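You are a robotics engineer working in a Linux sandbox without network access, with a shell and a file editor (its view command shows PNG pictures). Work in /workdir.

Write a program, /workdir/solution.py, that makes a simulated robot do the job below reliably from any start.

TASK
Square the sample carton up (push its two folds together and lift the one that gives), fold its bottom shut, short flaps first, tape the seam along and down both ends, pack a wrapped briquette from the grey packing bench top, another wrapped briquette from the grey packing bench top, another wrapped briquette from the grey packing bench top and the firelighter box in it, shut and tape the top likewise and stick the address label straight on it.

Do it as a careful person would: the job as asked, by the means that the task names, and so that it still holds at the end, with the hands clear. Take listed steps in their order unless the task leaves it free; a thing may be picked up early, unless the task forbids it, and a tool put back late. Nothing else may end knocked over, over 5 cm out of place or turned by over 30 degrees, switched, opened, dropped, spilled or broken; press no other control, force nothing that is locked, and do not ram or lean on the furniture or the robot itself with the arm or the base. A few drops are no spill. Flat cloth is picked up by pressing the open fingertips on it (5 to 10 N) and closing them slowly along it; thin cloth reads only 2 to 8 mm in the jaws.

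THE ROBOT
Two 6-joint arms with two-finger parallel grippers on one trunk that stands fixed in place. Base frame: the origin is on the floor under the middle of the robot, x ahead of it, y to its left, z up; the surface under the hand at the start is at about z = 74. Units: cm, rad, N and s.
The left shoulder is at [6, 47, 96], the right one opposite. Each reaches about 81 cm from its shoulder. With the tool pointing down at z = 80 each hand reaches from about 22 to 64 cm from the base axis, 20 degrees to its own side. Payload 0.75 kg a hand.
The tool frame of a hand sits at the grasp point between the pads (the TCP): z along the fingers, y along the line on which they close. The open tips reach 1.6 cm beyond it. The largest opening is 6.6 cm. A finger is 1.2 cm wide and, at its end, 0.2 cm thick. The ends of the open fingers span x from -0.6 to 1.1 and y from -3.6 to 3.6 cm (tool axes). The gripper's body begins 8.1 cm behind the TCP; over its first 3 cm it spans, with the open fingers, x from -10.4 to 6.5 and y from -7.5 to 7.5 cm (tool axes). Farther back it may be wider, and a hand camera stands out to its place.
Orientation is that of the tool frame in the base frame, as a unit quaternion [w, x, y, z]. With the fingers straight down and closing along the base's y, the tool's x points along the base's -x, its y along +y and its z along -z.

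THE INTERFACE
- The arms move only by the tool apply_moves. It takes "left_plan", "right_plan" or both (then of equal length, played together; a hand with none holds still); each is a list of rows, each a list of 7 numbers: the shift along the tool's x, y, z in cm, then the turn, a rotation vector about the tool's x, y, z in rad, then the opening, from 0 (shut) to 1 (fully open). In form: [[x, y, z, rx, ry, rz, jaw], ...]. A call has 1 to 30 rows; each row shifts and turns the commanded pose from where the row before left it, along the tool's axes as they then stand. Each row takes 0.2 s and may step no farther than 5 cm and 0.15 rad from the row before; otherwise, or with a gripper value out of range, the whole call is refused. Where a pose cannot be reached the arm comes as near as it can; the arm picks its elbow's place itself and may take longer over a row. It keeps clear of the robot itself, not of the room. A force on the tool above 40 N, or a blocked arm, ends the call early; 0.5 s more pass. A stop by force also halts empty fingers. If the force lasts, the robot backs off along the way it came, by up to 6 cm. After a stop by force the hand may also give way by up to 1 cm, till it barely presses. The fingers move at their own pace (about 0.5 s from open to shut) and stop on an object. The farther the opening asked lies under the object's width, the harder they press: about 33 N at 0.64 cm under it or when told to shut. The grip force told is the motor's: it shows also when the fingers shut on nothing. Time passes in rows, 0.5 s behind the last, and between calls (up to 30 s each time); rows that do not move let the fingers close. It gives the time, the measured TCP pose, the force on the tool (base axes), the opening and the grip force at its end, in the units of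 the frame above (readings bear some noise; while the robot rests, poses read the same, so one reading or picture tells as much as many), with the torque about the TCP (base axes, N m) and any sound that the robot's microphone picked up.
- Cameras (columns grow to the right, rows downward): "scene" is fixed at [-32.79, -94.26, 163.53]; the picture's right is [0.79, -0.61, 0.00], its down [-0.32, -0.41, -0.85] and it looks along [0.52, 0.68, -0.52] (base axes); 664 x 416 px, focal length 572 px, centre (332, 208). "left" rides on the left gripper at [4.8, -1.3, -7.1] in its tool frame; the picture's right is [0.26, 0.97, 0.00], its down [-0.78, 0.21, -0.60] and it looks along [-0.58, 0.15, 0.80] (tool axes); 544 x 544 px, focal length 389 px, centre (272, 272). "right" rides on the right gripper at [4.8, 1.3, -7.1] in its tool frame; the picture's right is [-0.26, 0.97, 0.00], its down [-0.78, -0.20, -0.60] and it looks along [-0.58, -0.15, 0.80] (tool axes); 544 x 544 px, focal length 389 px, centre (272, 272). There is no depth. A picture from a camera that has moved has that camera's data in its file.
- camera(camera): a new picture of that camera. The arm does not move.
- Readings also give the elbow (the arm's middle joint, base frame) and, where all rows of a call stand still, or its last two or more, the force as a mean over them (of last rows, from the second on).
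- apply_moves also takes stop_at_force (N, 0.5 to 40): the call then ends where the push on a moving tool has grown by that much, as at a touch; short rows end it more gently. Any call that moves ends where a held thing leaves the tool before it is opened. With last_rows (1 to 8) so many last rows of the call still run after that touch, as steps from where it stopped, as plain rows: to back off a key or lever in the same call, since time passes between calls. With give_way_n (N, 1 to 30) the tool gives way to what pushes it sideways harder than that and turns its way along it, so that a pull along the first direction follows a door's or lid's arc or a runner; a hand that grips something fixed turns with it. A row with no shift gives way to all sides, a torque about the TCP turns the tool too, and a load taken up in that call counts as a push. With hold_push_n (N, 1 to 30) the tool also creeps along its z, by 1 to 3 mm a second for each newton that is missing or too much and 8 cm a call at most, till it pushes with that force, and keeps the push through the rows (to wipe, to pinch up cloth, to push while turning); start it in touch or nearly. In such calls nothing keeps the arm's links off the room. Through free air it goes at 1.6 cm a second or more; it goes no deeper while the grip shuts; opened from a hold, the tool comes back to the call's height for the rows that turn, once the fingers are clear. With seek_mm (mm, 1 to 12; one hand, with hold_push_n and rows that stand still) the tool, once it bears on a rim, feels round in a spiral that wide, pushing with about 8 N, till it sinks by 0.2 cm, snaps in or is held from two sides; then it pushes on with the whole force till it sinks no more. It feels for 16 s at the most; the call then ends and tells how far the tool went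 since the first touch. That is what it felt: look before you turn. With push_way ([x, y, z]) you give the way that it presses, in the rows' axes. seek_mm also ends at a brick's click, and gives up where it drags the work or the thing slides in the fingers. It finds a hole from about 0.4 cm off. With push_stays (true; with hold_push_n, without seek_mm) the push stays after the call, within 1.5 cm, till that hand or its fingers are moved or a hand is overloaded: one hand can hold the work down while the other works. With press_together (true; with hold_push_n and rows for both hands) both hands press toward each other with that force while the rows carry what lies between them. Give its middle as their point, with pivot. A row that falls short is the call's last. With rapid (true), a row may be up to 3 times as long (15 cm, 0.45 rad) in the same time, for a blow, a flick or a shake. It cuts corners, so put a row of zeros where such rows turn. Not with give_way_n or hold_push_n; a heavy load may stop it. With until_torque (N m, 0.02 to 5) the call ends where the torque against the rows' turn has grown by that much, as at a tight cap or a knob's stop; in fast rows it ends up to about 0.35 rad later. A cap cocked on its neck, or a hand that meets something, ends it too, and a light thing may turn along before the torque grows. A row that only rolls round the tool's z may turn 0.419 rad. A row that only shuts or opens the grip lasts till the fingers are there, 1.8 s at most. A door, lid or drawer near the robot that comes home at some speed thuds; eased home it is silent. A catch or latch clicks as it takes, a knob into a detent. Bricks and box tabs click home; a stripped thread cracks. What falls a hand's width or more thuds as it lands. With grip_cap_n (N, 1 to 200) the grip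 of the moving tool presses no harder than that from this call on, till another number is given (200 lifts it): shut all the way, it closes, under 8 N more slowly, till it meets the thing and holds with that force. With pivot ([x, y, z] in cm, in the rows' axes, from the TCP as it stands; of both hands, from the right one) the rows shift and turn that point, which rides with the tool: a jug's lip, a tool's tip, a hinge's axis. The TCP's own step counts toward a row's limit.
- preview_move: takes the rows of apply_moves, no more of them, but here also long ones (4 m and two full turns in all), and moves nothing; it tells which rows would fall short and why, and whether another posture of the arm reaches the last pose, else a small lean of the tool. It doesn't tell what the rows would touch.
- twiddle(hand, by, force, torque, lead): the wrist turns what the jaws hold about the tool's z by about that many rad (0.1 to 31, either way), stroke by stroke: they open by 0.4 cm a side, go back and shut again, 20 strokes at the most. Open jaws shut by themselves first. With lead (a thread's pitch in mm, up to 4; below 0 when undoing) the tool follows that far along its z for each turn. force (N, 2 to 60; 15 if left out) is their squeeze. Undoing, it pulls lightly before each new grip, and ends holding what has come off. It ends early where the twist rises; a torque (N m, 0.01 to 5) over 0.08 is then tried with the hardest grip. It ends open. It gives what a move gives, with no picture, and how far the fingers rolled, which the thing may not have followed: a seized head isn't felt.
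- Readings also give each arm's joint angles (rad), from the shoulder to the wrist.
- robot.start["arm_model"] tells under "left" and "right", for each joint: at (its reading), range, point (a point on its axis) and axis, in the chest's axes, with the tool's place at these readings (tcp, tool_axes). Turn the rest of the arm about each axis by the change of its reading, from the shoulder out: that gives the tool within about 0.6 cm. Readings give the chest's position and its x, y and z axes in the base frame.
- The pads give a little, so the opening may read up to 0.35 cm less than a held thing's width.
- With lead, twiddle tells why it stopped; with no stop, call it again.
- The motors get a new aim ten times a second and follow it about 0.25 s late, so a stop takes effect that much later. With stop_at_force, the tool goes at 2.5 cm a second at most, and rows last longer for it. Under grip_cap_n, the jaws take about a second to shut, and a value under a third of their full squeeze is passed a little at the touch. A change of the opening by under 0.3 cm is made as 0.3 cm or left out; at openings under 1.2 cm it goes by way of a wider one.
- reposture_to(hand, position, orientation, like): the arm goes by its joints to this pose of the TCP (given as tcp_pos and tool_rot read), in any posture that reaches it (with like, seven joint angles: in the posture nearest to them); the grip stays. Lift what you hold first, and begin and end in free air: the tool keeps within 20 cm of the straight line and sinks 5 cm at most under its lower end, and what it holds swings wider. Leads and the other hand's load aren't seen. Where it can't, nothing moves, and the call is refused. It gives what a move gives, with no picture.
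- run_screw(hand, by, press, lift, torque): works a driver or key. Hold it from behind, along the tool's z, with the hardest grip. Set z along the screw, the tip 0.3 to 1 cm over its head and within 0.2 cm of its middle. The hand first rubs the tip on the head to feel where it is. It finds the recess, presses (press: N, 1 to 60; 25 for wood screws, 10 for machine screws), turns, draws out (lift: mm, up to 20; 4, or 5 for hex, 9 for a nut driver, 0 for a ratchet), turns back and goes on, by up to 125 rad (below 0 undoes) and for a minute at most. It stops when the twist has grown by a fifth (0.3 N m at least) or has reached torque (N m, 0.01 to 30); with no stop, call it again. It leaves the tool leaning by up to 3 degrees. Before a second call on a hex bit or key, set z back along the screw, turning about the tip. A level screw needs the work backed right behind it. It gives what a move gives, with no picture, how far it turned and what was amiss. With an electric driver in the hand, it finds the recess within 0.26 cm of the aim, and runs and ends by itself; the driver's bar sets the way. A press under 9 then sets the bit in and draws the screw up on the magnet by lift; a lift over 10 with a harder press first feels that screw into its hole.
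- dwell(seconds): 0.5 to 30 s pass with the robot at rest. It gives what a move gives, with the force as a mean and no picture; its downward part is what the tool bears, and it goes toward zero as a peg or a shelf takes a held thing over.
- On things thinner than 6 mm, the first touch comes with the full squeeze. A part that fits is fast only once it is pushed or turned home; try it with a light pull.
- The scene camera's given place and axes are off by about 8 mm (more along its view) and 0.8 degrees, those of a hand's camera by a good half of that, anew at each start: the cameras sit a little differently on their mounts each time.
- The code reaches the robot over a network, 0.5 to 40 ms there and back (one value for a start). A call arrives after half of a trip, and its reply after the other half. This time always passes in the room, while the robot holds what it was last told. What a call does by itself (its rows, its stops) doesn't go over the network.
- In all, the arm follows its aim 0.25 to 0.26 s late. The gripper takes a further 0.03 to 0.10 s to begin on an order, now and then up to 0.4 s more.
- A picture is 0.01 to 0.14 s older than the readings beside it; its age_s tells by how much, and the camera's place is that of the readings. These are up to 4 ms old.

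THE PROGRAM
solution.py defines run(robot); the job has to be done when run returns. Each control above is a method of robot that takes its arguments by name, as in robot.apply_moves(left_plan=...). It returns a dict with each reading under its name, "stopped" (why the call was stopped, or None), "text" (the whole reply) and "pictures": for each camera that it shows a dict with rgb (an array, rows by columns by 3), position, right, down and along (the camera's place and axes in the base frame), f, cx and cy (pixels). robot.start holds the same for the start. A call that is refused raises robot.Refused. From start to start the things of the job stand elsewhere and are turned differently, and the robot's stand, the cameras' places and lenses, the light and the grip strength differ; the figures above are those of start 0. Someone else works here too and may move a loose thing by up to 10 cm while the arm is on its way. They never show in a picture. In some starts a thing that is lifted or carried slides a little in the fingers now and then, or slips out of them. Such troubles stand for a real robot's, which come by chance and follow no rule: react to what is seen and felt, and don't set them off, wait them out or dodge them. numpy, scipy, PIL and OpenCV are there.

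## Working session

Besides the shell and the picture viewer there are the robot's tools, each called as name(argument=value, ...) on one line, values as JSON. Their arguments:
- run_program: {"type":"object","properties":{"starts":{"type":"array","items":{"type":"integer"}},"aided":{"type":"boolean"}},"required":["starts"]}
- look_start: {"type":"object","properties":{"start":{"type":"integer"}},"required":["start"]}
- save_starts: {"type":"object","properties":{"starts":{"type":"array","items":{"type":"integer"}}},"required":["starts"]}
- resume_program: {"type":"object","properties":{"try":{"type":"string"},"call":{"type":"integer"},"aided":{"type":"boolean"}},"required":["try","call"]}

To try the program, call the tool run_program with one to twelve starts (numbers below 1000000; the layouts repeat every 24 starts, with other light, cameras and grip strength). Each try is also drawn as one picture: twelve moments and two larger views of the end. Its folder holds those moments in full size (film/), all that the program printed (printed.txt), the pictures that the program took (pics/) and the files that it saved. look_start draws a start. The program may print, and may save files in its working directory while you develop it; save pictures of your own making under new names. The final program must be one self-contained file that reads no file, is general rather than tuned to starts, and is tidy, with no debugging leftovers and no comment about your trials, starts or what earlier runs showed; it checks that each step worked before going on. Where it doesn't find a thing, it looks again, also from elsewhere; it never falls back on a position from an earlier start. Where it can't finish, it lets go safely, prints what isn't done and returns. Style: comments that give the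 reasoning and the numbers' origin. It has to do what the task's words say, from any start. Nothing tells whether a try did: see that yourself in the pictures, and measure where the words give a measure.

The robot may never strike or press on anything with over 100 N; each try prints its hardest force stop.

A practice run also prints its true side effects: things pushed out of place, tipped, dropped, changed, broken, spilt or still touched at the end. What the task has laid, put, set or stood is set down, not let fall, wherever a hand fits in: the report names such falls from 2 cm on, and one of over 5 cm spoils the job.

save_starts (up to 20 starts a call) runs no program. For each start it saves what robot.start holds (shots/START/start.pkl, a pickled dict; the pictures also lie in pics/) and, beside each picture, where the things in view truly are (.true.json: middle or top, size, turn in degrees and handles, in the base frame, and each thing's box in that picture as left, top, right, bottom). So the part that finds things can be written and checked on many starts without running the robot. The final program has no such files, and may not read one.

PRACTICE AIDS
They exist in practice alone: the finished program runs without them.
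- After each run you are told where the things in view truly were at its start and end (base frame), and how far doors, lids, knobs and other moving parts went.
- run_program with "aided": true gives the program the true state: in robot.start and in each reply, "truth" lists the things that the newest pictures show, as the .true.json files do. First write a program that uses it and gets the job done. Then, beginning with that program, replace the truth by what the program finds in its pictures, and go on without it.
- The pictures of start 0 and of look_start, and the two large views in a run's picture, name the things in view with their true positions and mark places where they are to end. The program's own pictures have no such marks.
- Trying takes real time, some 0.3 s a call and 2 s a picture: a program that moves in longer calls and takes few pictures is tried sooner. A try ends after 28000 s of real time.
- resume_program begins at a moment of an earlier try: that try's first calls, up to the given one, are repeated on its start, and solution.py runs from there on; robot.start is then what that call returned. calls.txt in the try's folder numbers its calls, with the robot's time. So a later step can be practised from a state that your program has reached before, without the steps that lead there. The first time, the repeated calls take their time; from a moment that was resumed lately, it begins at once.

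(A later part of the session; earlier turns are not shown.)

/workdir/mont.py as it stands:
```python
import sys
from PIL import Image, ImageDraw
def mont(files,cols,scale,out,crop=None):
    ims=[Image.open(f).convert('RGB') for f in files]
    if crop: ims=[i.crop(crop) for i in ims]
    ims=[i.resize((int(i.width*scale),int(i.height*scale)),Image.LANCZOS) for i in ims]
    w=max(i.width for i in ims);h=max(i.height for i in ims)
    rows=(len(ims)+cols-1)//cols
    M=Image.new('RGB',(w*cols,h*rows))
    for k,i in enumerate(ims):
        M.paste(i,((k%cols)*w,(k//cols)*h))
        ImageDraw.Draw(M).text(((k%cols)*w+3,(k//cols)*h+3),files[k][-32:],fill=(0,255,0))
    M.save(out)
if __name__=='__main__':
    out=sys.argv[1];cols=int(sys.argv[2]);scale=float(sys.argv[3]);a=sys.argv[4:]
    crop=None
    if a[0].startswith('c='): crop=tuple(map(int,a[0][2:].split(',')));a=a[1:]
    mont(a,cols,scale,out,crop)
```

View /workdir/tmp/a.png

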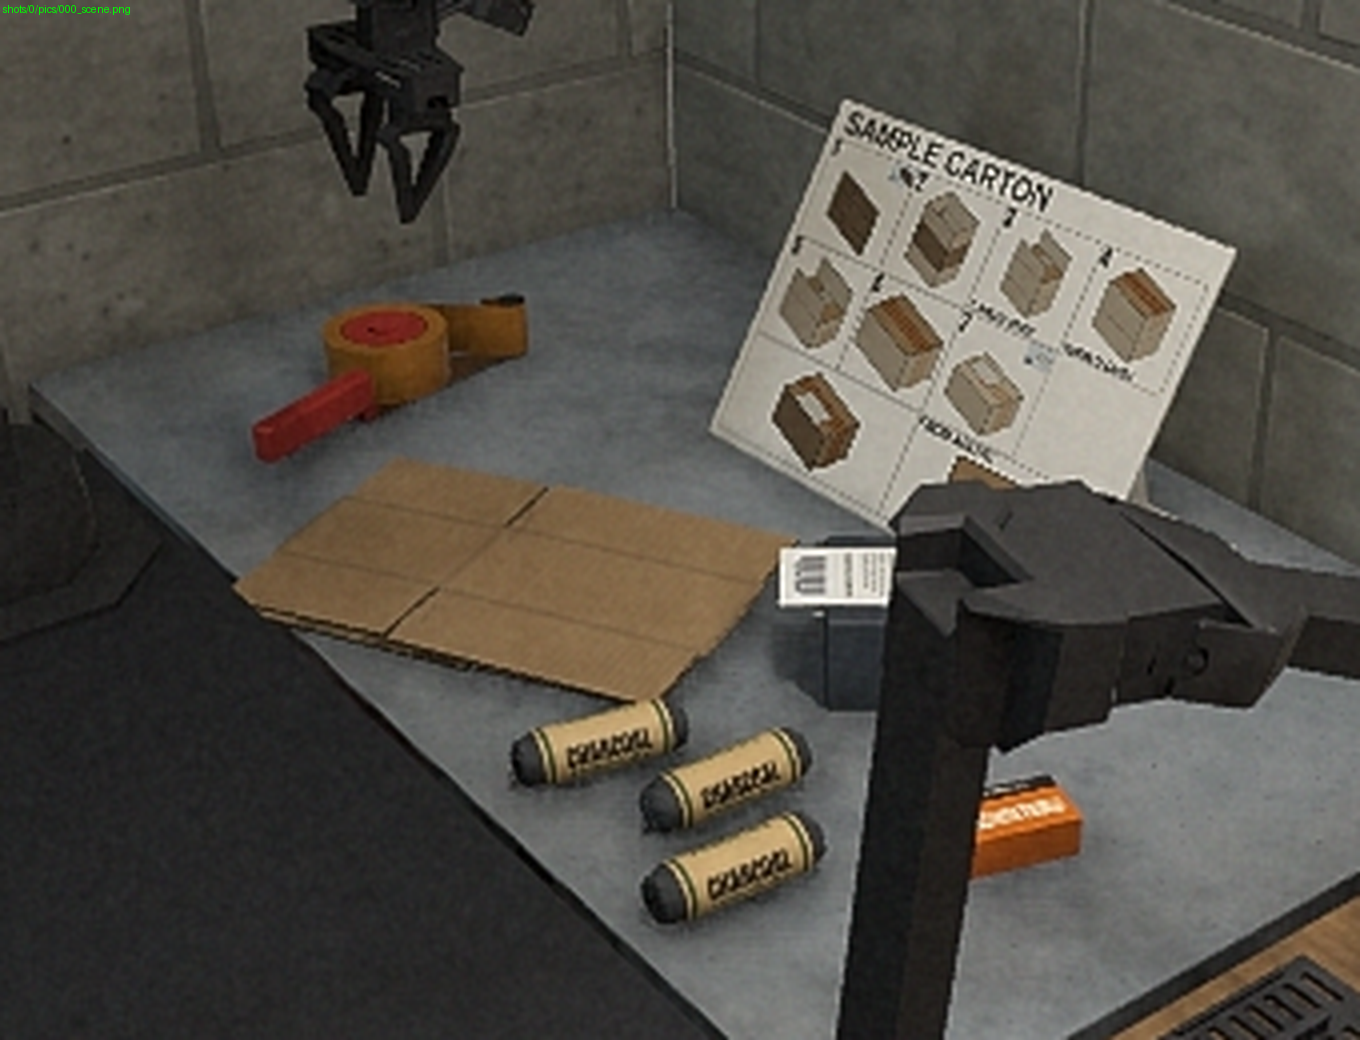

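View /workdir/tmp/b.png

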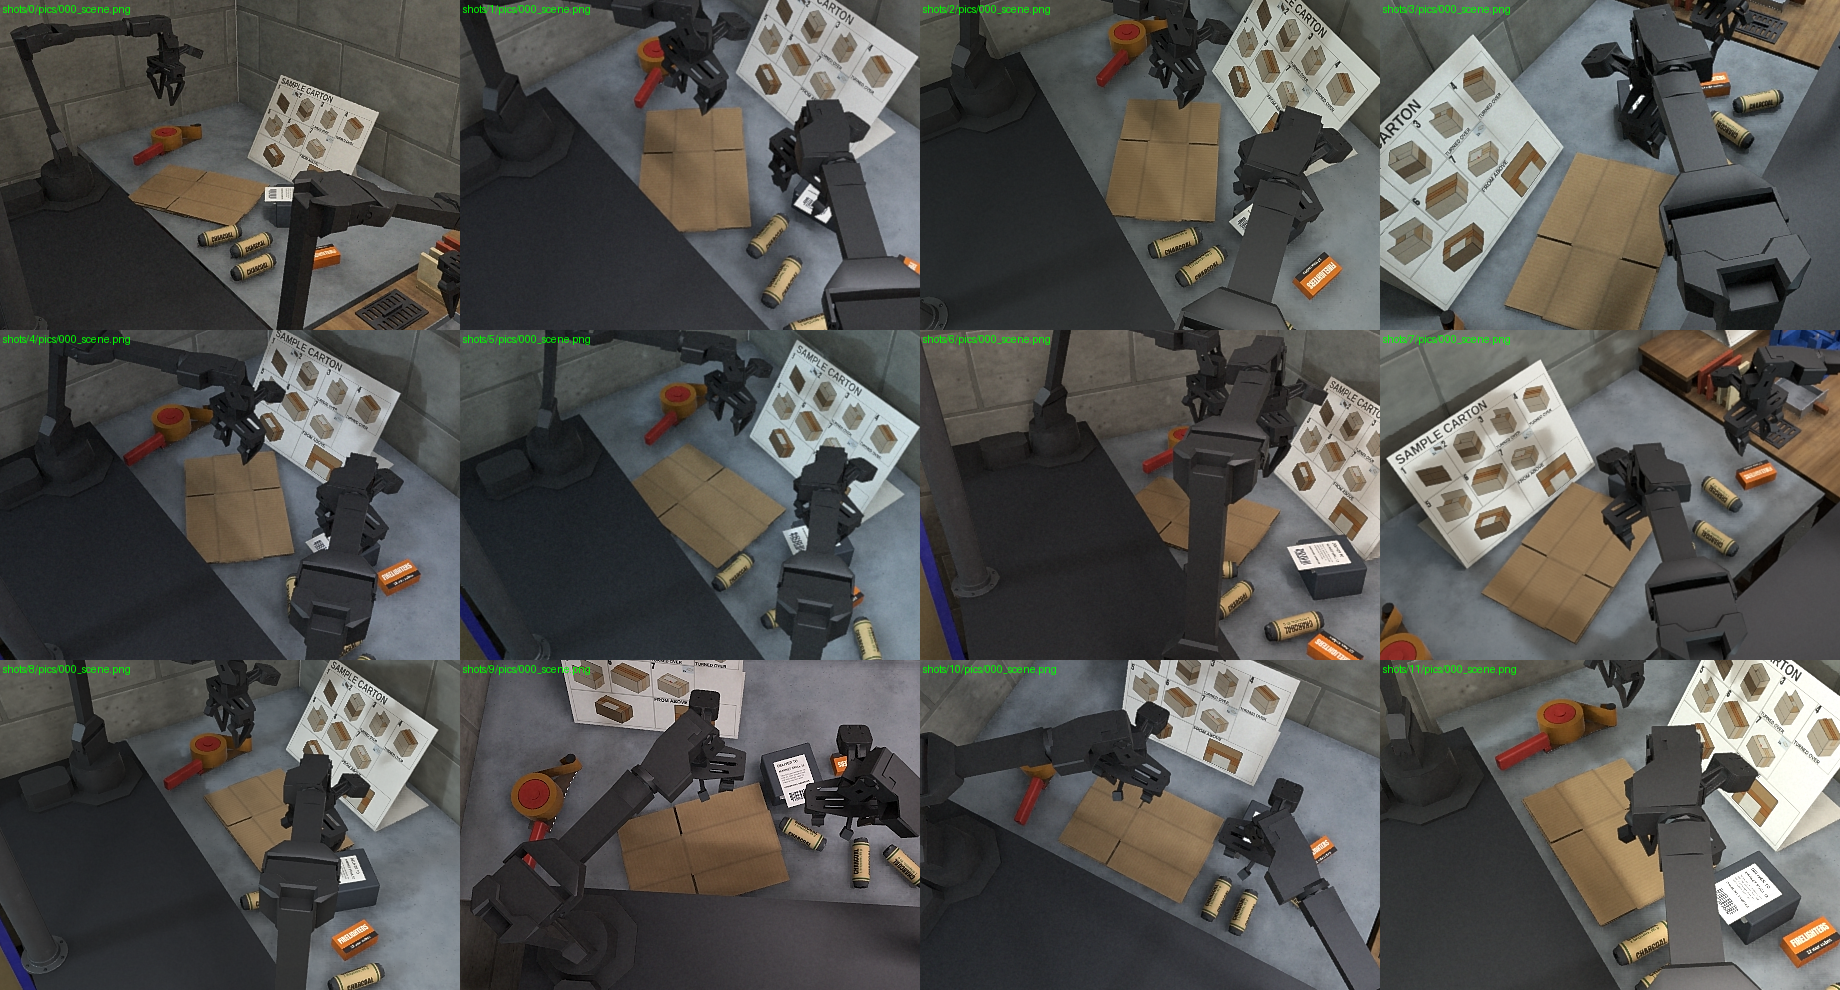

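```bash
cd /workdir; python3 - <<'E'
import json,pickle
for i in range(24):
  D={}
  for c in ('scene','left','right'):
    for t in json.load(open(f'shots/{i}/pics/000_{c}.true.json'))['things']:
        t.pop('box',None); D[t['name']]=t
  print(i,[(n[-8:],D[n].get('centre',D[n].get('top')),D[n].get('yaw')) for n in ('sample carton','sample carton inside','red tape gun','label feeder','carton leaflet') if n in D])
  if i in (11,3):
    for n in D:
        if 'carton' in n or 'gun' in n or 'feeder' in n: print('    ',D[n])
E
python3 mont.py tmp/b.png 4 0.72 $(for i in $(seq 12 23); do echo shots/$i/pics/000_scene.png; done)
python3 mont.py tmp/a.png 4 0.85 $(for i in 1 2 3 7 9 11 21 23; do echo shots/$i/pics/000_left.png; done)
```

```text
0 [('e carton', [37.6, 44.9, 74.2], -61.0), ('n inside', [33.7, 42.7, 81.8], -61.0)]
1 [('n inside', [35.1, 31.1, 81.8], -129.0), ('l feeder', [49.2, -6.1, 77.7], -77.0)]
2 [('n inside', [38.1, 24.9, 81.8], -125.0), ('l feeder', [46.6, -12.8, 77.7], -82.0)]
3 [('e carton', [38.9, 30.5, 74.2], -78.0), ('n inside', [34.6, 29.6, 81.8], -78.0), ('l feeder', [49.1, -8.8, 77.7], -53.0)]
     {'name': 'sample carton', 'centre': [38.9, 30.5, 74.2], 'size': [22.0, 10.1, 0.4], 'yaw': -78.0, 'tilt': 0, 'foot_top_z': [74.0, 74.3]}
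     {'name': 'sample carton inside', 'top': [34.6, 29.6, 81.8], 'size': [20.8, 13.8], 'yaw': -78.0}
     {'name': 'label feeder', 'centre': [49.1, -8.8, 77.7], 'size': [12.0, 11.8, 7.5], 'yaw': -53.0, 'tilt': 0, 'foot_top_z': [74.0, 81.5]}
     {'name': 'sample carton back bottom flap', 'centre': [33.5, 14.0, 75.1], 'handles': [[31.4, 9.9, 75.1]], 'moves': 'turns', 'axis': [0.22, -0.98, 0.0], 'pivot': [37.2, 14.8, 75.1], 'now': 0.0, 'shut_open': [90.0, 0.0]}
     {'name': 'sample carton right bottom flap', 'centre': [34.6, 10.6, 74.4], 'handles': [[31.2, 12.3, 74.4]], 'moves': 'turns', 'axis': [-0.22, 0.98, -0.03], 'pivot': [38.4, 11.5, 74.4], 'now': -0.0, 'shut_open': [90.0, 0.0]}
     {'name': 'sample carton back wall', 'centre': [42.2, 15.9, 75.1], 'moves': 'turns', 'axis': [-0.98, -0.22, 0.0], 'pivot': [44.5, 5.2, 74.9], 'now': 178.0, 'shut_open': [90.0, 0.0]}
     {'name': 'sample carton right wall', 'centre': [42.9, 12.4, 74.4], 'moves': 'turns', 'axis': [-0.98, -0.22, 0.0], 'pivot': [41.3, 19.8, 74.3], 'now': 2.0, 'shut_open': [90.0, 0.0]}
     {'name': 'sample carton front bottom flap', 'centre': [30.3, 28.6, 74.2], 'handles': [[26.6, 31.5, 74.2]], 'moves': 'turns', 'axis': [-0.22, 0.98, 0.0], 'pivot': [34.0, 29.4, 74.2], 'now': 0.0, 'shut_open': [90.0, 0.0]}
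     {'name': 'sample carton left bottom flap', 'centre': [29.9, 32.1, 74.8], 'handles': [[27.5, 29.1, 74.9]], 'moves': 'turns', 'axis': [0.22, -0.98, 0.03], 'pivot': [33.6, 33.0, 74.8], 'now': 0.0, 'shut_open': [90.0, 0.0]}
     {'name': 'sample carton back top flap', 'centre': [50.8, 17.8, 75.1], 'handles': [[53.8, 18.5, 75.1]], 'moves': 'turns', 'axis': [-0.22, 0.98, 0.0], 'pivot': [47.1, 17.0, 75.1], 'now': 0.0, 'shut_open': [90.0, 0.0]}
     {'name': 'sample carton left wall', 'centre': [38.2, 34.0, 74.8], 'moves': 'turns', 'axis': [-0.98, -0.22, 0.0], 'pivot': [39.8, 26.6, 74.9], 'now': 2.0, 'shut_open': [90.0, 0.0]}
4 [('n inside', [36.2, 27.3, 81.8], -119.0), ('l feeder', [47.3, -10.8, 77.7], -96.0)]
5 [('n inside', [26.9, 27.9, 81.8], -77.0), ('l feeder', [47.6, -8.3, 77.7], -107.0), (' leaflet', [68.0, 14.1, 87.3], -87.0)]
6 [('n inside', [24.1, 17.2, 81.8], -53.0), ('l feeder', [49.4, -18.8, 77.7], -103.0), (' leaflet', [70.9, 3.4, 87.3], -91.0)]
7 [('e carton', [52.0, 40.1, 74.2], -73.0), ('n inside', [47.8, 38.8, 81.8], -73.0), ('l feeder', [57.7, 8.0, 77.7], -76.0)]
8 [('n inside', [38.2, 26.5, 81.8], -90.0), ('l feeder', [45.1, -9.8, 77.7], -108.0)]
9 [('n inside', [22.6, 30.9, 81.8], -71.0), ('l feeder', [48.2, 4.6, 77.7], -70.0)]
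10 [('n inside', [30.0, 21.5, 81.8], -90.0), ('l feeder', [47.1, -14.5, 77.7], -90.0)]
11 [('n inside', [30.0, 31.5, 81.8], -90.0), ('tape gun', [35.9, 56.9, 76.9], 10.0), ('l feeder', [47.1, -4.5, 77.7], -90.0), (' leaflet', [69.4, 24.0, 87.3], -90.0)]
     {'name': 'sample carton inside', 'top': [30.0, 31.5, 81.8], 'size': [20.8, 13.8], 'yaw': -90.0}
     {'name': 'sample carton left top flap', 'centre': [43.0, 35.0, 74.8], 'handles': [[46.0, 35.0, 74.8]], 'moves': 'turns', 'axis': [0.0, 1.0, -0.03], 'pivot': [39.2, 35.0, 74.8], 'now': 0.0, 'shut_open': [90.0, 0.0]}
     {'name': 'sample carton front top flap', 'centre': [43.4, 31.5, 74.2], 'handles': [[46.3, 31.5, 74.2]], 'moves': 'turns', 'axis': [0.0, -1.0, 0.0], 'pivot': [39.6, 31.5, 74.2], 'now': 0.0, 'shut_open': [90.0, 0.0]}
     {'name': 'sample carton left wall', 'centre': [34.5, 35.0, 74.8], 'moves': 'turns', 'axis': [-1.0, 0.0, 0.0], 'pivot': [34.5, 27.5, 74.9], 'now': 2.0, 'shut_open': [90.0, 0.0]}
     {'name': 'sample carton left bottom flap', 'centre': [26.0, 35.0, 74.8], 'handles': [[23.0, 32.6, 74.9]], 'moves': 'turns', 'axis': [0.0, -1.0, 0.03], 'pivot': [29.8, 35.0, 74.8], 'now': 0.0, 'shut_open': [90.0, 0.0]}
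     {'name': 'sample carton back top flap', 'centre': [43.4, 16.5, 75.1], 'handles': [[46.4, 16.5, 75.1]], 'moves': 'turns', 'axis': [0.0, 1.0, 0.0], 'pivot': [39.6, 16.5, 75.1], 'now': 0.0, 'shut_open': [90.0, 0.0]}
     {'name': 'sample carton front bottom flap', 'centre': [25.6, 31.5, 74.2], 'handles': [[22.6, 35.1, 74.2]], 'moves': 'turns', 'axis': [0.0, 1.0, 0.0], 'pivot': [29.4, 31.5, 74.2], 'now': 0.0, 'shut_open': [90.0, 0.0]}
     {'name': 'sample carton back wall', 'centre': [34.5, 16.5, 75.1], 'moves': 'turns', 'axis': [-1.0, 0.0, 0.0], 'pivot': [34.5, 5.5, 74.9], 'now': 178.0, 'shut_open': [90.0, 0.0]}
     {'name': 'label feeder', 'centre': [47.1, -4.5, 77.7], 'size': [12.0, 11.8, 7.5], 'yaw': -90.0, 'tilt': 0, 'foot_top_z': [74.0, 81.5]}
     {'name': 'red tape gun', 'centre': [35.9, 56.9, 76.9], 'size': [30.7, 12.5, 5.8], 'yaw': 10.0, 'tilt': 0, 'foot_top_z': [74.0, 79.8], 'handles': [[27.0, 53.6, 76.9]]}
     {'name': 'carton leaflet', 'centre': [69.4, 24.0, 87.3], 'size': [42.0, 19.3, 26.5], 'yaw': -90.0, 'tilt': 0, 'foot_top_z': [74.0, 100.5]}
12 [('n inside', [38.0, 28.6, 81.8], -127.0), ('l feeder', [45.0, -7.2, 77.7], -74.0)]
13 [('n inside', [30.0, 26.5, 81.8], -90.0), ('l feeder', [47.1, -9.5, 77.7], -90.0)]
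14 [('n inside', [30.0, 26.5, 81.8], -90.0)]
15 [('n inside', [30.0, 36.5, 81.8], -90.0), ('l feeder', [47.1, 0.5, 77.7], -90.0)]
16 [('n inside', [34.0, 32.7, 81.8], -93.0)]
17 [('n inside', [32.4, 27.6, 81.8], -81.0), ('l feeder', [47.7, -5.9, 77.7], -94.0)]
18 [('n inside', [30.0, 21.5, 81.8], -90.0), ('l feeder', [47.1, -14.5, 77.7], -90.0)]
19 [('n inside', [33.1, 23.3, 81.8], -109.0), ('l feeder', [48.1, -9.0, 77.7], -72.0)]
20 [('n inside', [29.8, 31.0, 81.8], -116.0), (' leaflet', [62.8, 20.1, 87.3], -90.0)]
21 [('n inside', [33.8, 45.1, 81.8], -95.0)]
22 [('n inside', [30.0, 36.5, 81.8], -90.0), ('l feeder', [47.1, 0.5, 77.7], -90.0)]
23 [('n inside', [30.0, 31.5, 81.8], -90.0), ('l feeder', [47.1, -4.5, 77.7], -90.0), (' leaflet', [69.4, 24.0, 87.3], -90.0)]
```

View /workdir/tmp/a.png

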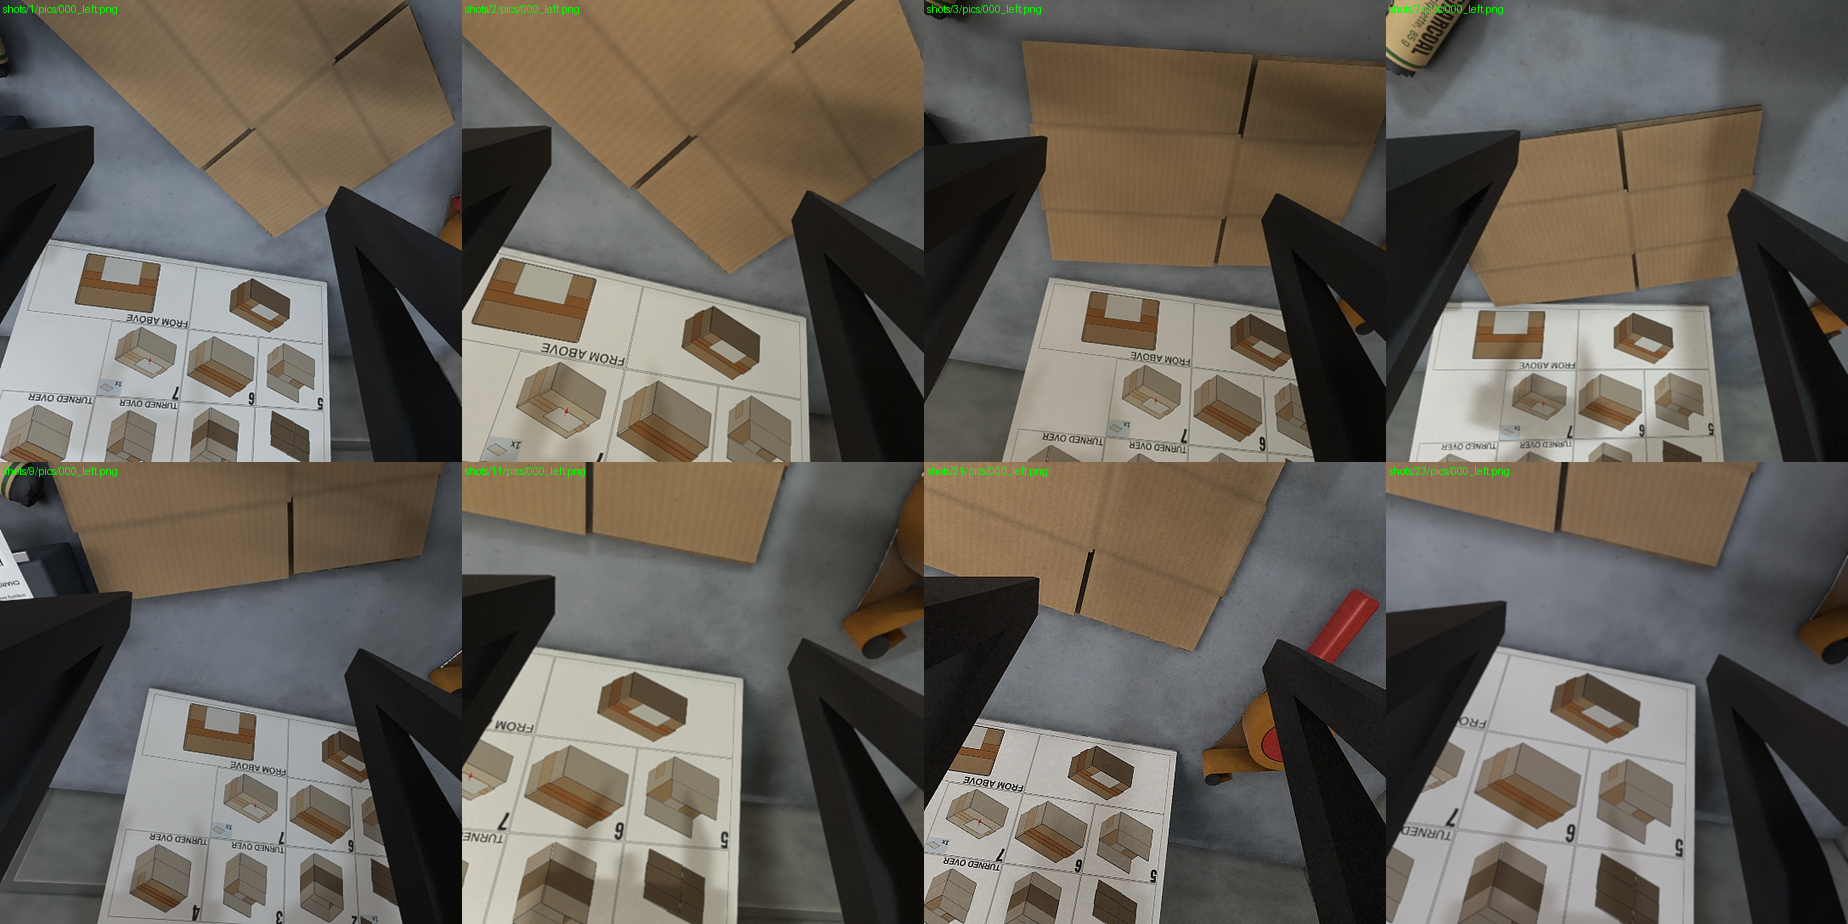

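View /workdir/tmp/b.png

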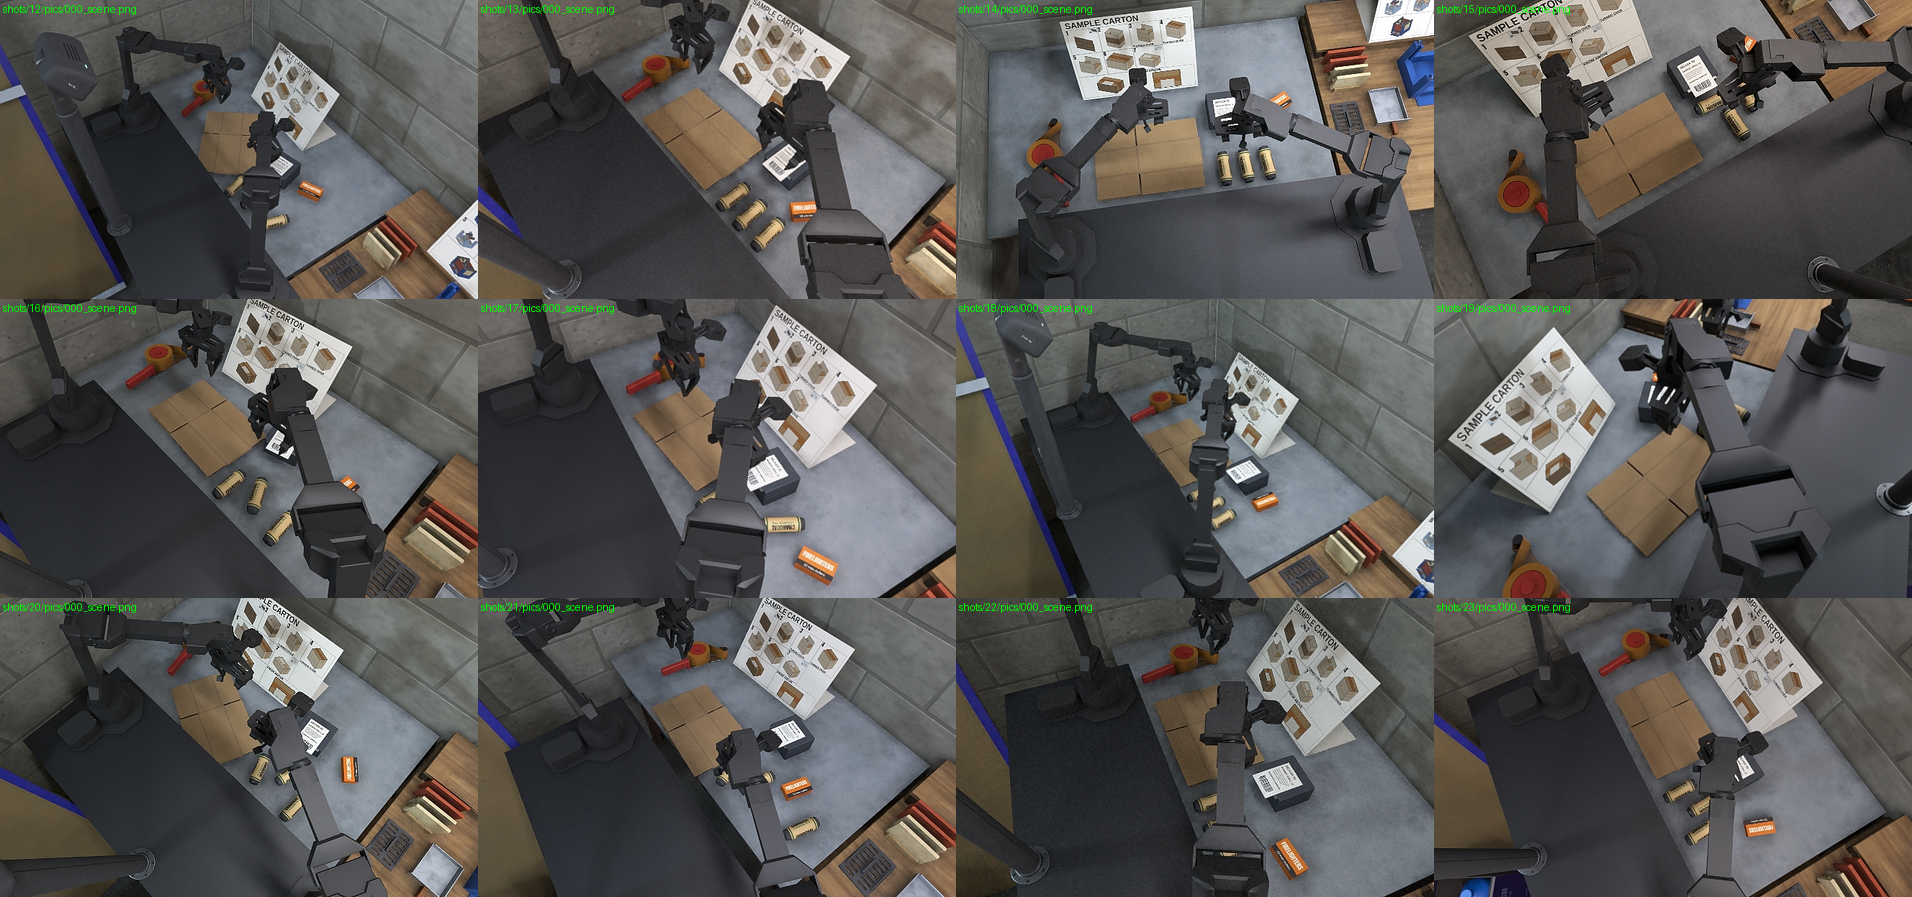

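```bash
cd /workdir; python3 -c "
import numpy,scipy,cv2,PIL;print(numpy.__version__,scipy.__version__,cv2.__version__,PIL.__version__)"; pip list 2>/dev/null | head -30; which gcc g++ cc
cat > solution.py <<'E'
import numpy as np, json, time
from scipy.spatial.transform import Rotation as Rot
def qR(q): return Rot.from_quat([q[1],q[2],q[3],q[0]]).as_matrix()
def frame(z,y):
    z=np.array(z,float);z/=np.linalg.norm(z);y=np.array(y,float);y-=z*(y@z);y/=np.linalg.norm(y)
    return np.column_stack([np.cross(y,z),y,z])
def run(robot):
    s=robot.start
    cmd={h:(np.array(s[h+'_tcp_pos']),qR(s[h+'_tool_rot'])) for h in('left','right')}
    def go(h,p,R,jaw=1):
        p0,R0=cmd[h];p=np.array(p,float)
        rv=Rot.from_matrix(R0.T@R).as_rotvec()
        n=int(max(np.linalg.norm(p-p0)/3,np.linalg.norm(rv)/0.12))+1
        rows=[];Rc=R0
        for i in range(n):
            rows.append([*(Rc.T@(p-p0)/n),*(rv/n),jaw]);Rc=Rc@Rot.from_rotvec(rv/n).as_matrix()
        rows=[[float(v) for v in r] for r in rows]
        for i in range(0,n,30):
            t=time.time();r=robot.apply_moves(**{h+'_plan':rows[i:i+30]})
        cmd[h]=(p,R)
        print(h,'cmd',p,'got',r[h+'_tcp_pos'],'rot err',np.degrees(Rot.from_matrix(qR(r[h+'_tool_rot'])@R.T).as_rotvec()).round(1),r[h+'_ft_force'],r['stopped'],list(r['pictures']),round(time.time()-t,1),r['t'],n)
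        return r
    D=frame([0,0,-1],[0,1,0])
    r=go('left',[36,57,100],D);print(r['text']);print(r.keys())
    r=robot.camera(camera='left');print(r['text']);print(r.keys());print([t['name'] for t in r['truth']])
    Dt=frame([-0.55,0,-0.83],[0,1,0])
    go('left',[36,57,100],Dt);robot.camera(camera='left')
    go('left',[44,59,88],Dt);robot.camera(camera='left')
    go('left',[38,56,86],D);robot.camera(camera='left')
    go('left',[42,45,82],frame([0,0.3,-1],[-1,0,0]));robot.camera(camera='left')
    go('left',[50,48,82],frame([-0.1,0.2,-1],[-1,-0.5,0]));robot.camera(camera='left')
    go('left',[42,45,90],D)
    go('left',[42,24,100],frame([1,0,-0.1],[0,1,0]));robot.camera(camera='left')
    go('right',[42,-5,92],Dt);robot.camera(camera='right')
    go('right',[30,-5,85],frame([0.6,0,-1],[0,1,0]));robot.camera(camera='right')
    go('right',[38,-18,84],frame([0,1,-0.9],[-1,0,0]));robot.camera(camera='right')
    r=robot.camera(camera='scene');print([t['name'] for t in r['truth']])
    r=robot.preview_move(right_plan=[[0,0,40,0,0,0,1]]);print(r)
    r=robot.dwell(seconds=1);print(r['text'],r.keys())
E
```

```text
2.3.5 1.16.1 4.12.0 12.3.0which: no gcc in (/usr/local/sbin:/usr/local/bin:/usr/sbin:/usr/bin:/sbin:/bin)
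which: no g++ in (/usr/local/sbin:/usr/local/bin:/usr/sbin:/usr/bin:/sbin:/bin)
which: no cc in (/usr/local/sbin:/usr/local/bin:/usr/sbin:/usr/bin:/sbin:/bin)
```

run_program(starts=[11], aided=true)

```text
start 11: the program ran to its end; ended at 27 s after 24 calls; force stops 0; side effects: none; picture: runs/003_start11/film.png
truly, at the start (base frame, cm): wrapped briquette middle [27.0, -1.5, 75.9], turned 0.0 degrees; sample carton inside top [30.0, 31.5, 81.8], turned -90.0 degrees; wrapped briquette middle [27.0, -8.9, 75.9], turned 2.0 degrees; wrapped briquette middle [44.6, -26.2, 75.9], turned 3.0 degrees; firelighter box middle [51.6, -16.1, 75.5], turned -2.0 degrees; address label middle [44.5, -4.5, 81.5], turned -90.0 degrees; sample carton left top flap middle [43.0, 35.0, 74.8], turned to 0.0 degrees (shut 90.0, open 0.0); sample carton front top flap middle [43.4, 31.5, 74.2], turned to 0.0 degrees (shut 90.0, open 0.0); sample carton left wall middle [34.5, 35.0, 74.8], turned to 2.0 degrees (shut 90.0, open 0.0); sample carton left bottom flap middle [26.0, 35.0, 74.8], turned to 0.0 degrees (shut 90.0, open 0.0); sample carton back top flap middle [43.4, 16.5, 75.1], turned to 0.0 degrees (shut 90.0, open 0.0); sample carton front bottom flap middle [25.6, 31.5, 74.2], turned to 0.0 degrees (shut 90.0, open 0.0); sample carton back wall middle [34.5, 16.5, 75.1], turned to 178.0 degrees (shut 90.0, open 0.0); label feeder middle [47.1, -4.5, 77.7], turned -90.0 degrees; red tape gun middle [35.9, 56.9, 76.9], turned 10.0 degrees; carton leaflet middle [69.4, 24.0, 87.3], turned -90.0 degrees
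truly, at the end (base frame, cm): wrapped briquette middle [27.0, -1.5, 75.9], turned 0.0 degrees; sample carton inside top [30.0, 31.5, 81.8], turned -90.0 degrees; wrapped briquette middle [27.0, -8.9, 75.9], turned 2.0 degrees; wrapped briquette middle [44.6, -26.2, 75.9], turned 3.0 degrees; firelighter box middle [51.6, -16.1, 75.5], turned -2.0 degrees; address label middle [44.5, -4.5, 81.5], turned -90.0 degrees; label feeder middle [47.1, -4.5, 77.7], turned -90.0 degrees; sample carton back top flap middle [43.4, 16.5, 75.1], turned to 0.0 degrees (shut 90.0, open 0.0); sample carton back wall middle [34.5, 16.5, 75.1], turned to 178.0 degrees (shut 90.0, open 0.0); sample carton front top flap middle [43.4, 31.5, 74.2], turned to 0.0 degrees (shut 90.0, open 0.0); sample carton right top flap middle [43.0, 13.0, 74.4], turned to -0.0 degrees (shut 90.0, open 0.0); sample carton left top flap middle [43.0, 35.0, 74.8], turned to 0.0 degrees (shut 90.0, open 0.0); sample carton right wall middle [34.5, 13.0, 74.4], turned to 2.0 degrees (shut 90.0, open 0.0); sample carton left wall middle [34.5, 35.0, 74.8], turned to 2.0 degrees (shut 90.0, open 0.0); sample carton right bottom flap middle [26.0, 13.0, 74.4], turned to -0.0 degrees (shut 90.0, open 0.0); sample carton back bottom flap middle [25.6, 16.5, 75.1], turned to 0.0 degrees (shut 90.0, open 0.0)
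truly, parts that move: sample carton left top flap turns from 90 (shut) to 0 (open) degrees: 0 at the start, 0 to 0 on the way, 0 at the end; sample carton front top flap turns from 90 (shut) to 0 (open) degrees: 0 at the start, 0 to 0 on the way, 0 at the end; sample carton left wall turns from 90 (shut) to 0 (open) degrees: 2 at the start, 2 to 2 on the way, 2 at the end; sample carton left bottom flap turns from 90 (shut) to 0 (open) degrees: 0 at the start, 0 to 0 on the way, 0 at the end; sample carton back top flap turns from 90 (shut) to 0 (open) degrees: 0 at the start, 0 to 0 on the way, 0 at the end; sample carton front bottom flap turns from 90 (shut) to 0 (open) degrees: 0 at the start, 0 to 0 on the way, 0 at the end; sample carton back wall turns from 90 (shut) to 0 (open) degrees: 178 at the start, 178 to 178 on the way, 178 at the end; sample carton right bottom flap turns from 90 (shut) to 0 (open) degrees: -0 at the start, -0 to -0 on the way, -0 at the end
w': 0.0, 'shut_open': [90.0, 0.0]}, {'name': 'sample carton right top flap', 'centre': [43.0, 13.0, 74.4], 'handles': [[46.0, 13.0, 74.4]], 'moves': 'turns', 'axis': [0.0, -1.0, 0.03], 'pivot': [39.2, 13.0, 74.4], 'now': -0.0, 'shut_open': [90.0, 0.0]}, {'name': 'sample carton left top flap', 'centre': [43.0, 35.0, 74.8], 'handles': [[46.0, 35.0, 74.8]], 'moves': 'turns', 'axis': [0.0, 1.0, -0.03], 'pivot': [39.2, 35.0, 74.8], 'now': 0.0, 'shut_open': [90.0, 0.0]}, {'name': 'sample carton right wall', 'centre': [34.5, 13.0, 74.4], 'moves': 'turns', 'axis': [-1.0, 0.0, 0.0], 'pivot': [34.5, 20.5, 74.3], 'now': 2.0, 'shut_open': [90.0, 0.0]}, {'name': 'sample carton left wall', 'centre': [34.5, 35.0, 74.8], 'moves': 'turns', 'axis': [-1.0, 0.0, 0.0], 'pivot': [34.5, 27.5, 74.9], 'now': 2.0, 'shut_open':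 [90.0, 0.0]}, {'name': 'sample carton right bottom flap', 'centre': [26.0, 13.0, 74.4], 'handles': [[23.0, 15.4, 74.4]], 'moves': 'turns', 'axis': [0.0, 1.0, -0.03], 'pivot': [29.8, 13.0, 74.4], 'now': -0.0, 'shut_open': [90.0, 0.0]}, {'name': 'sample carton back bottom flap', 'centre': [25.6, 16.5, 75.1], 'handles': [[22.6, 13.0, 75.1]], 'moves': 'turns', 'axis': [0.0, -1.0, 0.0], 'pivot': [29.4, 16.5, 75.1], 'now': 0.0, 'shut_open': [90.0, 0.0]}], 'pictures': {}}
t: 27.3
left_tcp_pos: [42.16, 24.14, 100.02]
left_tool_rot: [0.672, 0.0, 0.74, 0.003]
left_ft_force: [-0.8, 1.5, 1.0]
left_mean force: [-1.02, 1.31, 0.88]
left_wrist_torque: [-0.04, 0.08, -0.01]
left_finger_gap: 6.59
left_gripper_force: 0.0
left_joint angles: [0.955, 0.11, 0.0, 2.349, -2.011, 1.119, 2.524]
left_elbow: [11.29, 39.5, 125.2]
right_tcp_pos: [32.11, -13.22, 86.29]
right_tool_rot: [0.368, -0.444, 0.802, 0.151]
right_ft_force: [1.3, 2.2, -2.2]
right_mean force: [1.52, 2.32, -2.68]
right_wrist_torque: [0.07, -0.05, -0.03]
right_finger_gap: 6.59
right_gripper_force: 0.1
right_joint angles: [0.922, 0.171, 0.0, 2.363, -3.042, 0.209, 2.946]
right_elbow: [12.59, -38.3, 124.6]
chest position: [0.0, 0.01, 96.0]
chest axes: [[1.0, 0.0, 0.0], [0.0, 1.0, 0.0], [0.0, 0.0, 1.0]] dict_keys(['stopped', 'text', 't', 'left_tcp_pos', 'left_tool_rot', 'left_ft_force', 'left_mean force', 'left_wrist_torque', 'left_finger_gap', 'left_gripper_force', 'left_joint angles', 'left_elbow', 'right_tcp_pos', 'right_tool_rot', 'right_ft_force', 'right_mean force', 'right_wrist_torque', 'right_finger_gap', 'right_gripper_force', 'right_joint angles', 'right_elbow', 'chest position', 'chest axes', 'truth', 'pictures'])
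```

```bash
cd /workdir; ls runs runs/003_start11 runs/003_start11/*/; cut -c1-420 runs/003_start11/printed.txt | grep -v '^left_\|^right_\|^chest'; head -5 runs/003_start11/calls.txt | cut -c1-300; python3 mont.py tmp/a.png 3 1 $(ls runs/003_start11/pics/*left.png | sed -n 2,7p);  python3 mont.py tmp/b.png 2 1.3 $(ls runs/003_start11/pics/*left.png | tail -1)  $(ls runs/003_start11/pics/*right.png | tail -3)
```

```text
runs:
003_start11

runs/003_start11:
calls.txt
film
film.png
pics
printed.txt
solution.py

runs/003_start11/film/:
00_0s.png
01_5s.png
02_5s.png
03_12s.png
04_12s.png
05_19s.png
06_19s.png
07_26s.png
08_26s.png
09_26s.png
10_26s.png
11_27s.png

runs/003_start11/pics/:
000_left.json
000_left.png
000_right.json
000_right.png
000_scene.json
000_scene.png
002_left.json
002_left.png
004_left.json
004_left.png
007_left.json
007_left.png
009_left.json
009_left.png
011_left.json
011_left.png
014_left.json
014_left.png
018_left.json
018_left.png
020_right.json
020_right.png
022_right.json
022_right.png
025_right.json
025_right.png
026_scene.json
026_scene.png
left cmd [ 36.  57. 100.] got [36.1, 57.09, 99.74] rot err [-0.3  0.2 -0.2] [3.9, 1.0, 1.2] None [] 1.0 2.2 8
t: 2.2
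left joints allow a turn about the tool's z of: [2.618, -3.316]
dict_keys(['stopped', 'text', 't', 'left_tcp_pos', 'left_tool_rot', 'left_ft_force', 'left_wrist_torque', 'left_finger_gap', 'left_gripper_force', 'left_joint angles', 'left_elbow', 'right_tcp_pos', 'right_tool_rot', 'right_ft_force', 'right_wrist_torque', 'right_finger_gap', 'right_gripper_force', 'right_joint angles', 'right_elbow', "left joints allow a turn about the tool's z of", 'chest position', 'chest axes', '
taken
dict_keys(['stopped', 'text', 'taken', 'truth', 'pictures'])
['sample carton', 'wrapped briquette', 'sample carton inside', 'wrapped briquette', 'wrapped briquette', 'firelighter box', 'address label', 'red tape gun', 'label feeder', 'sample carton left wall', 'sample carton left top flap', 'sample carton right bottom flap', 'sample carton right wall', 'sample carton left bottom flap', 'sample carton back bottom flap', 'sample carton back wall']
left cmd [ 36.  57. 100.] got [35.94, 56.95, 100.0] rot err [-0.8 -0.5  0.1] [-3.9, -2.0, -0.8] None [] 0.8 3.7 5
left cmd [44. 59. 88.] got [43.79, 58.81, 88.17] rot err [-0.7  0.1  0.1] [-4.6, -1.7, 0.0] None [] 1.0 5.3 5
left cmd [38. 56. 86.] got [38.18, 55.72, 85.8] rot err [-0.3  0.7  0. ] [3.5, 0.7, -1.7] None [] 0.9 6.9 5
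left cmd [42. 45. 82.] got [41.89, 45.03, 82.04] rot err [-0.4 -0.1 -0. ] [-3.5, 0.8, 1.6] None [] 1.6 10.2 14
left cmd [50. 48. 82.] got [49.74, 47.81, 82.0] rot err [-0.3  0.  -0.4] [-3.7, 0.9, 0.5] None [] 0.7 11.6 4
left cmd [42. 45. 90.] got [42.35, 44.94, 89.57] rot err [0.1 0.3 0.3] [3.6, -0.3, -0.3] None [] 1.9 15.8 18
left cmd [ 42.  24. 100.] got [42.05, 24.3, 99.8] rot err [0.5 0.1 0.3] [-2.0, 3.1, 0.6] None [] 1.4 18.9 13
right cmd [42. -5. 92.] got [38.24, -5.2, 96.02] rot err [  0.8 -10.5  -0.4] [-0.2, 0.0, 0.4] None [] 0.8 20.5 6
right cmd [30. -5. 85.] got [27.36, -5.17, 86.91] rot err [ 0.7 -9.7  0.1] [0.9, -0.1, 0.2] None [] 1.3 23.2 10
right cmd [ 38. -18.  84.] got [32.19, -13.16, 86.34] rot err [ -2.6  -4.4 -34.7] [0.5, 2.9, -2.5] None [] 1.2 25.7 14
['wrapped briquette', 'sample carton inside', 'wrapped briquette', 'wrapped briquette', 'firelighter box', 'address label', 'label feeder', 'sample carton back top flap', 'sample carton back wall', 'sample carton front top flap', 'sample carton right top flap', 'sample carton left top flap', 'sample carton right wall', 'sample carton left wall', 'sample carton right bottom flap', 'sample carton back bottom flap']
{'stopped': None, 'text': 'right hand would fall short: row 1 (row 1: joint 2, 4 at its end (1 is at the shoulder); short by 8.5 cm and 0.0 rad; no clear posture reaches the last pose from here)', 'right hand would fall short': 'row 1 (row 1: joint 2, 4 at its end (1 is at the shoulder); short by 8.5 cm and 0.0 rad; no clear posture reaches the last pose from here)', 'truth': [{'name': 'wrapped briquette', 'centre': 
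t: 27.3
1 2.2 s apply_moves
2 2.2 s camera
3 3.7 s apply_moves
4 3.8 s camera
5 5.3 s apply_moves
```

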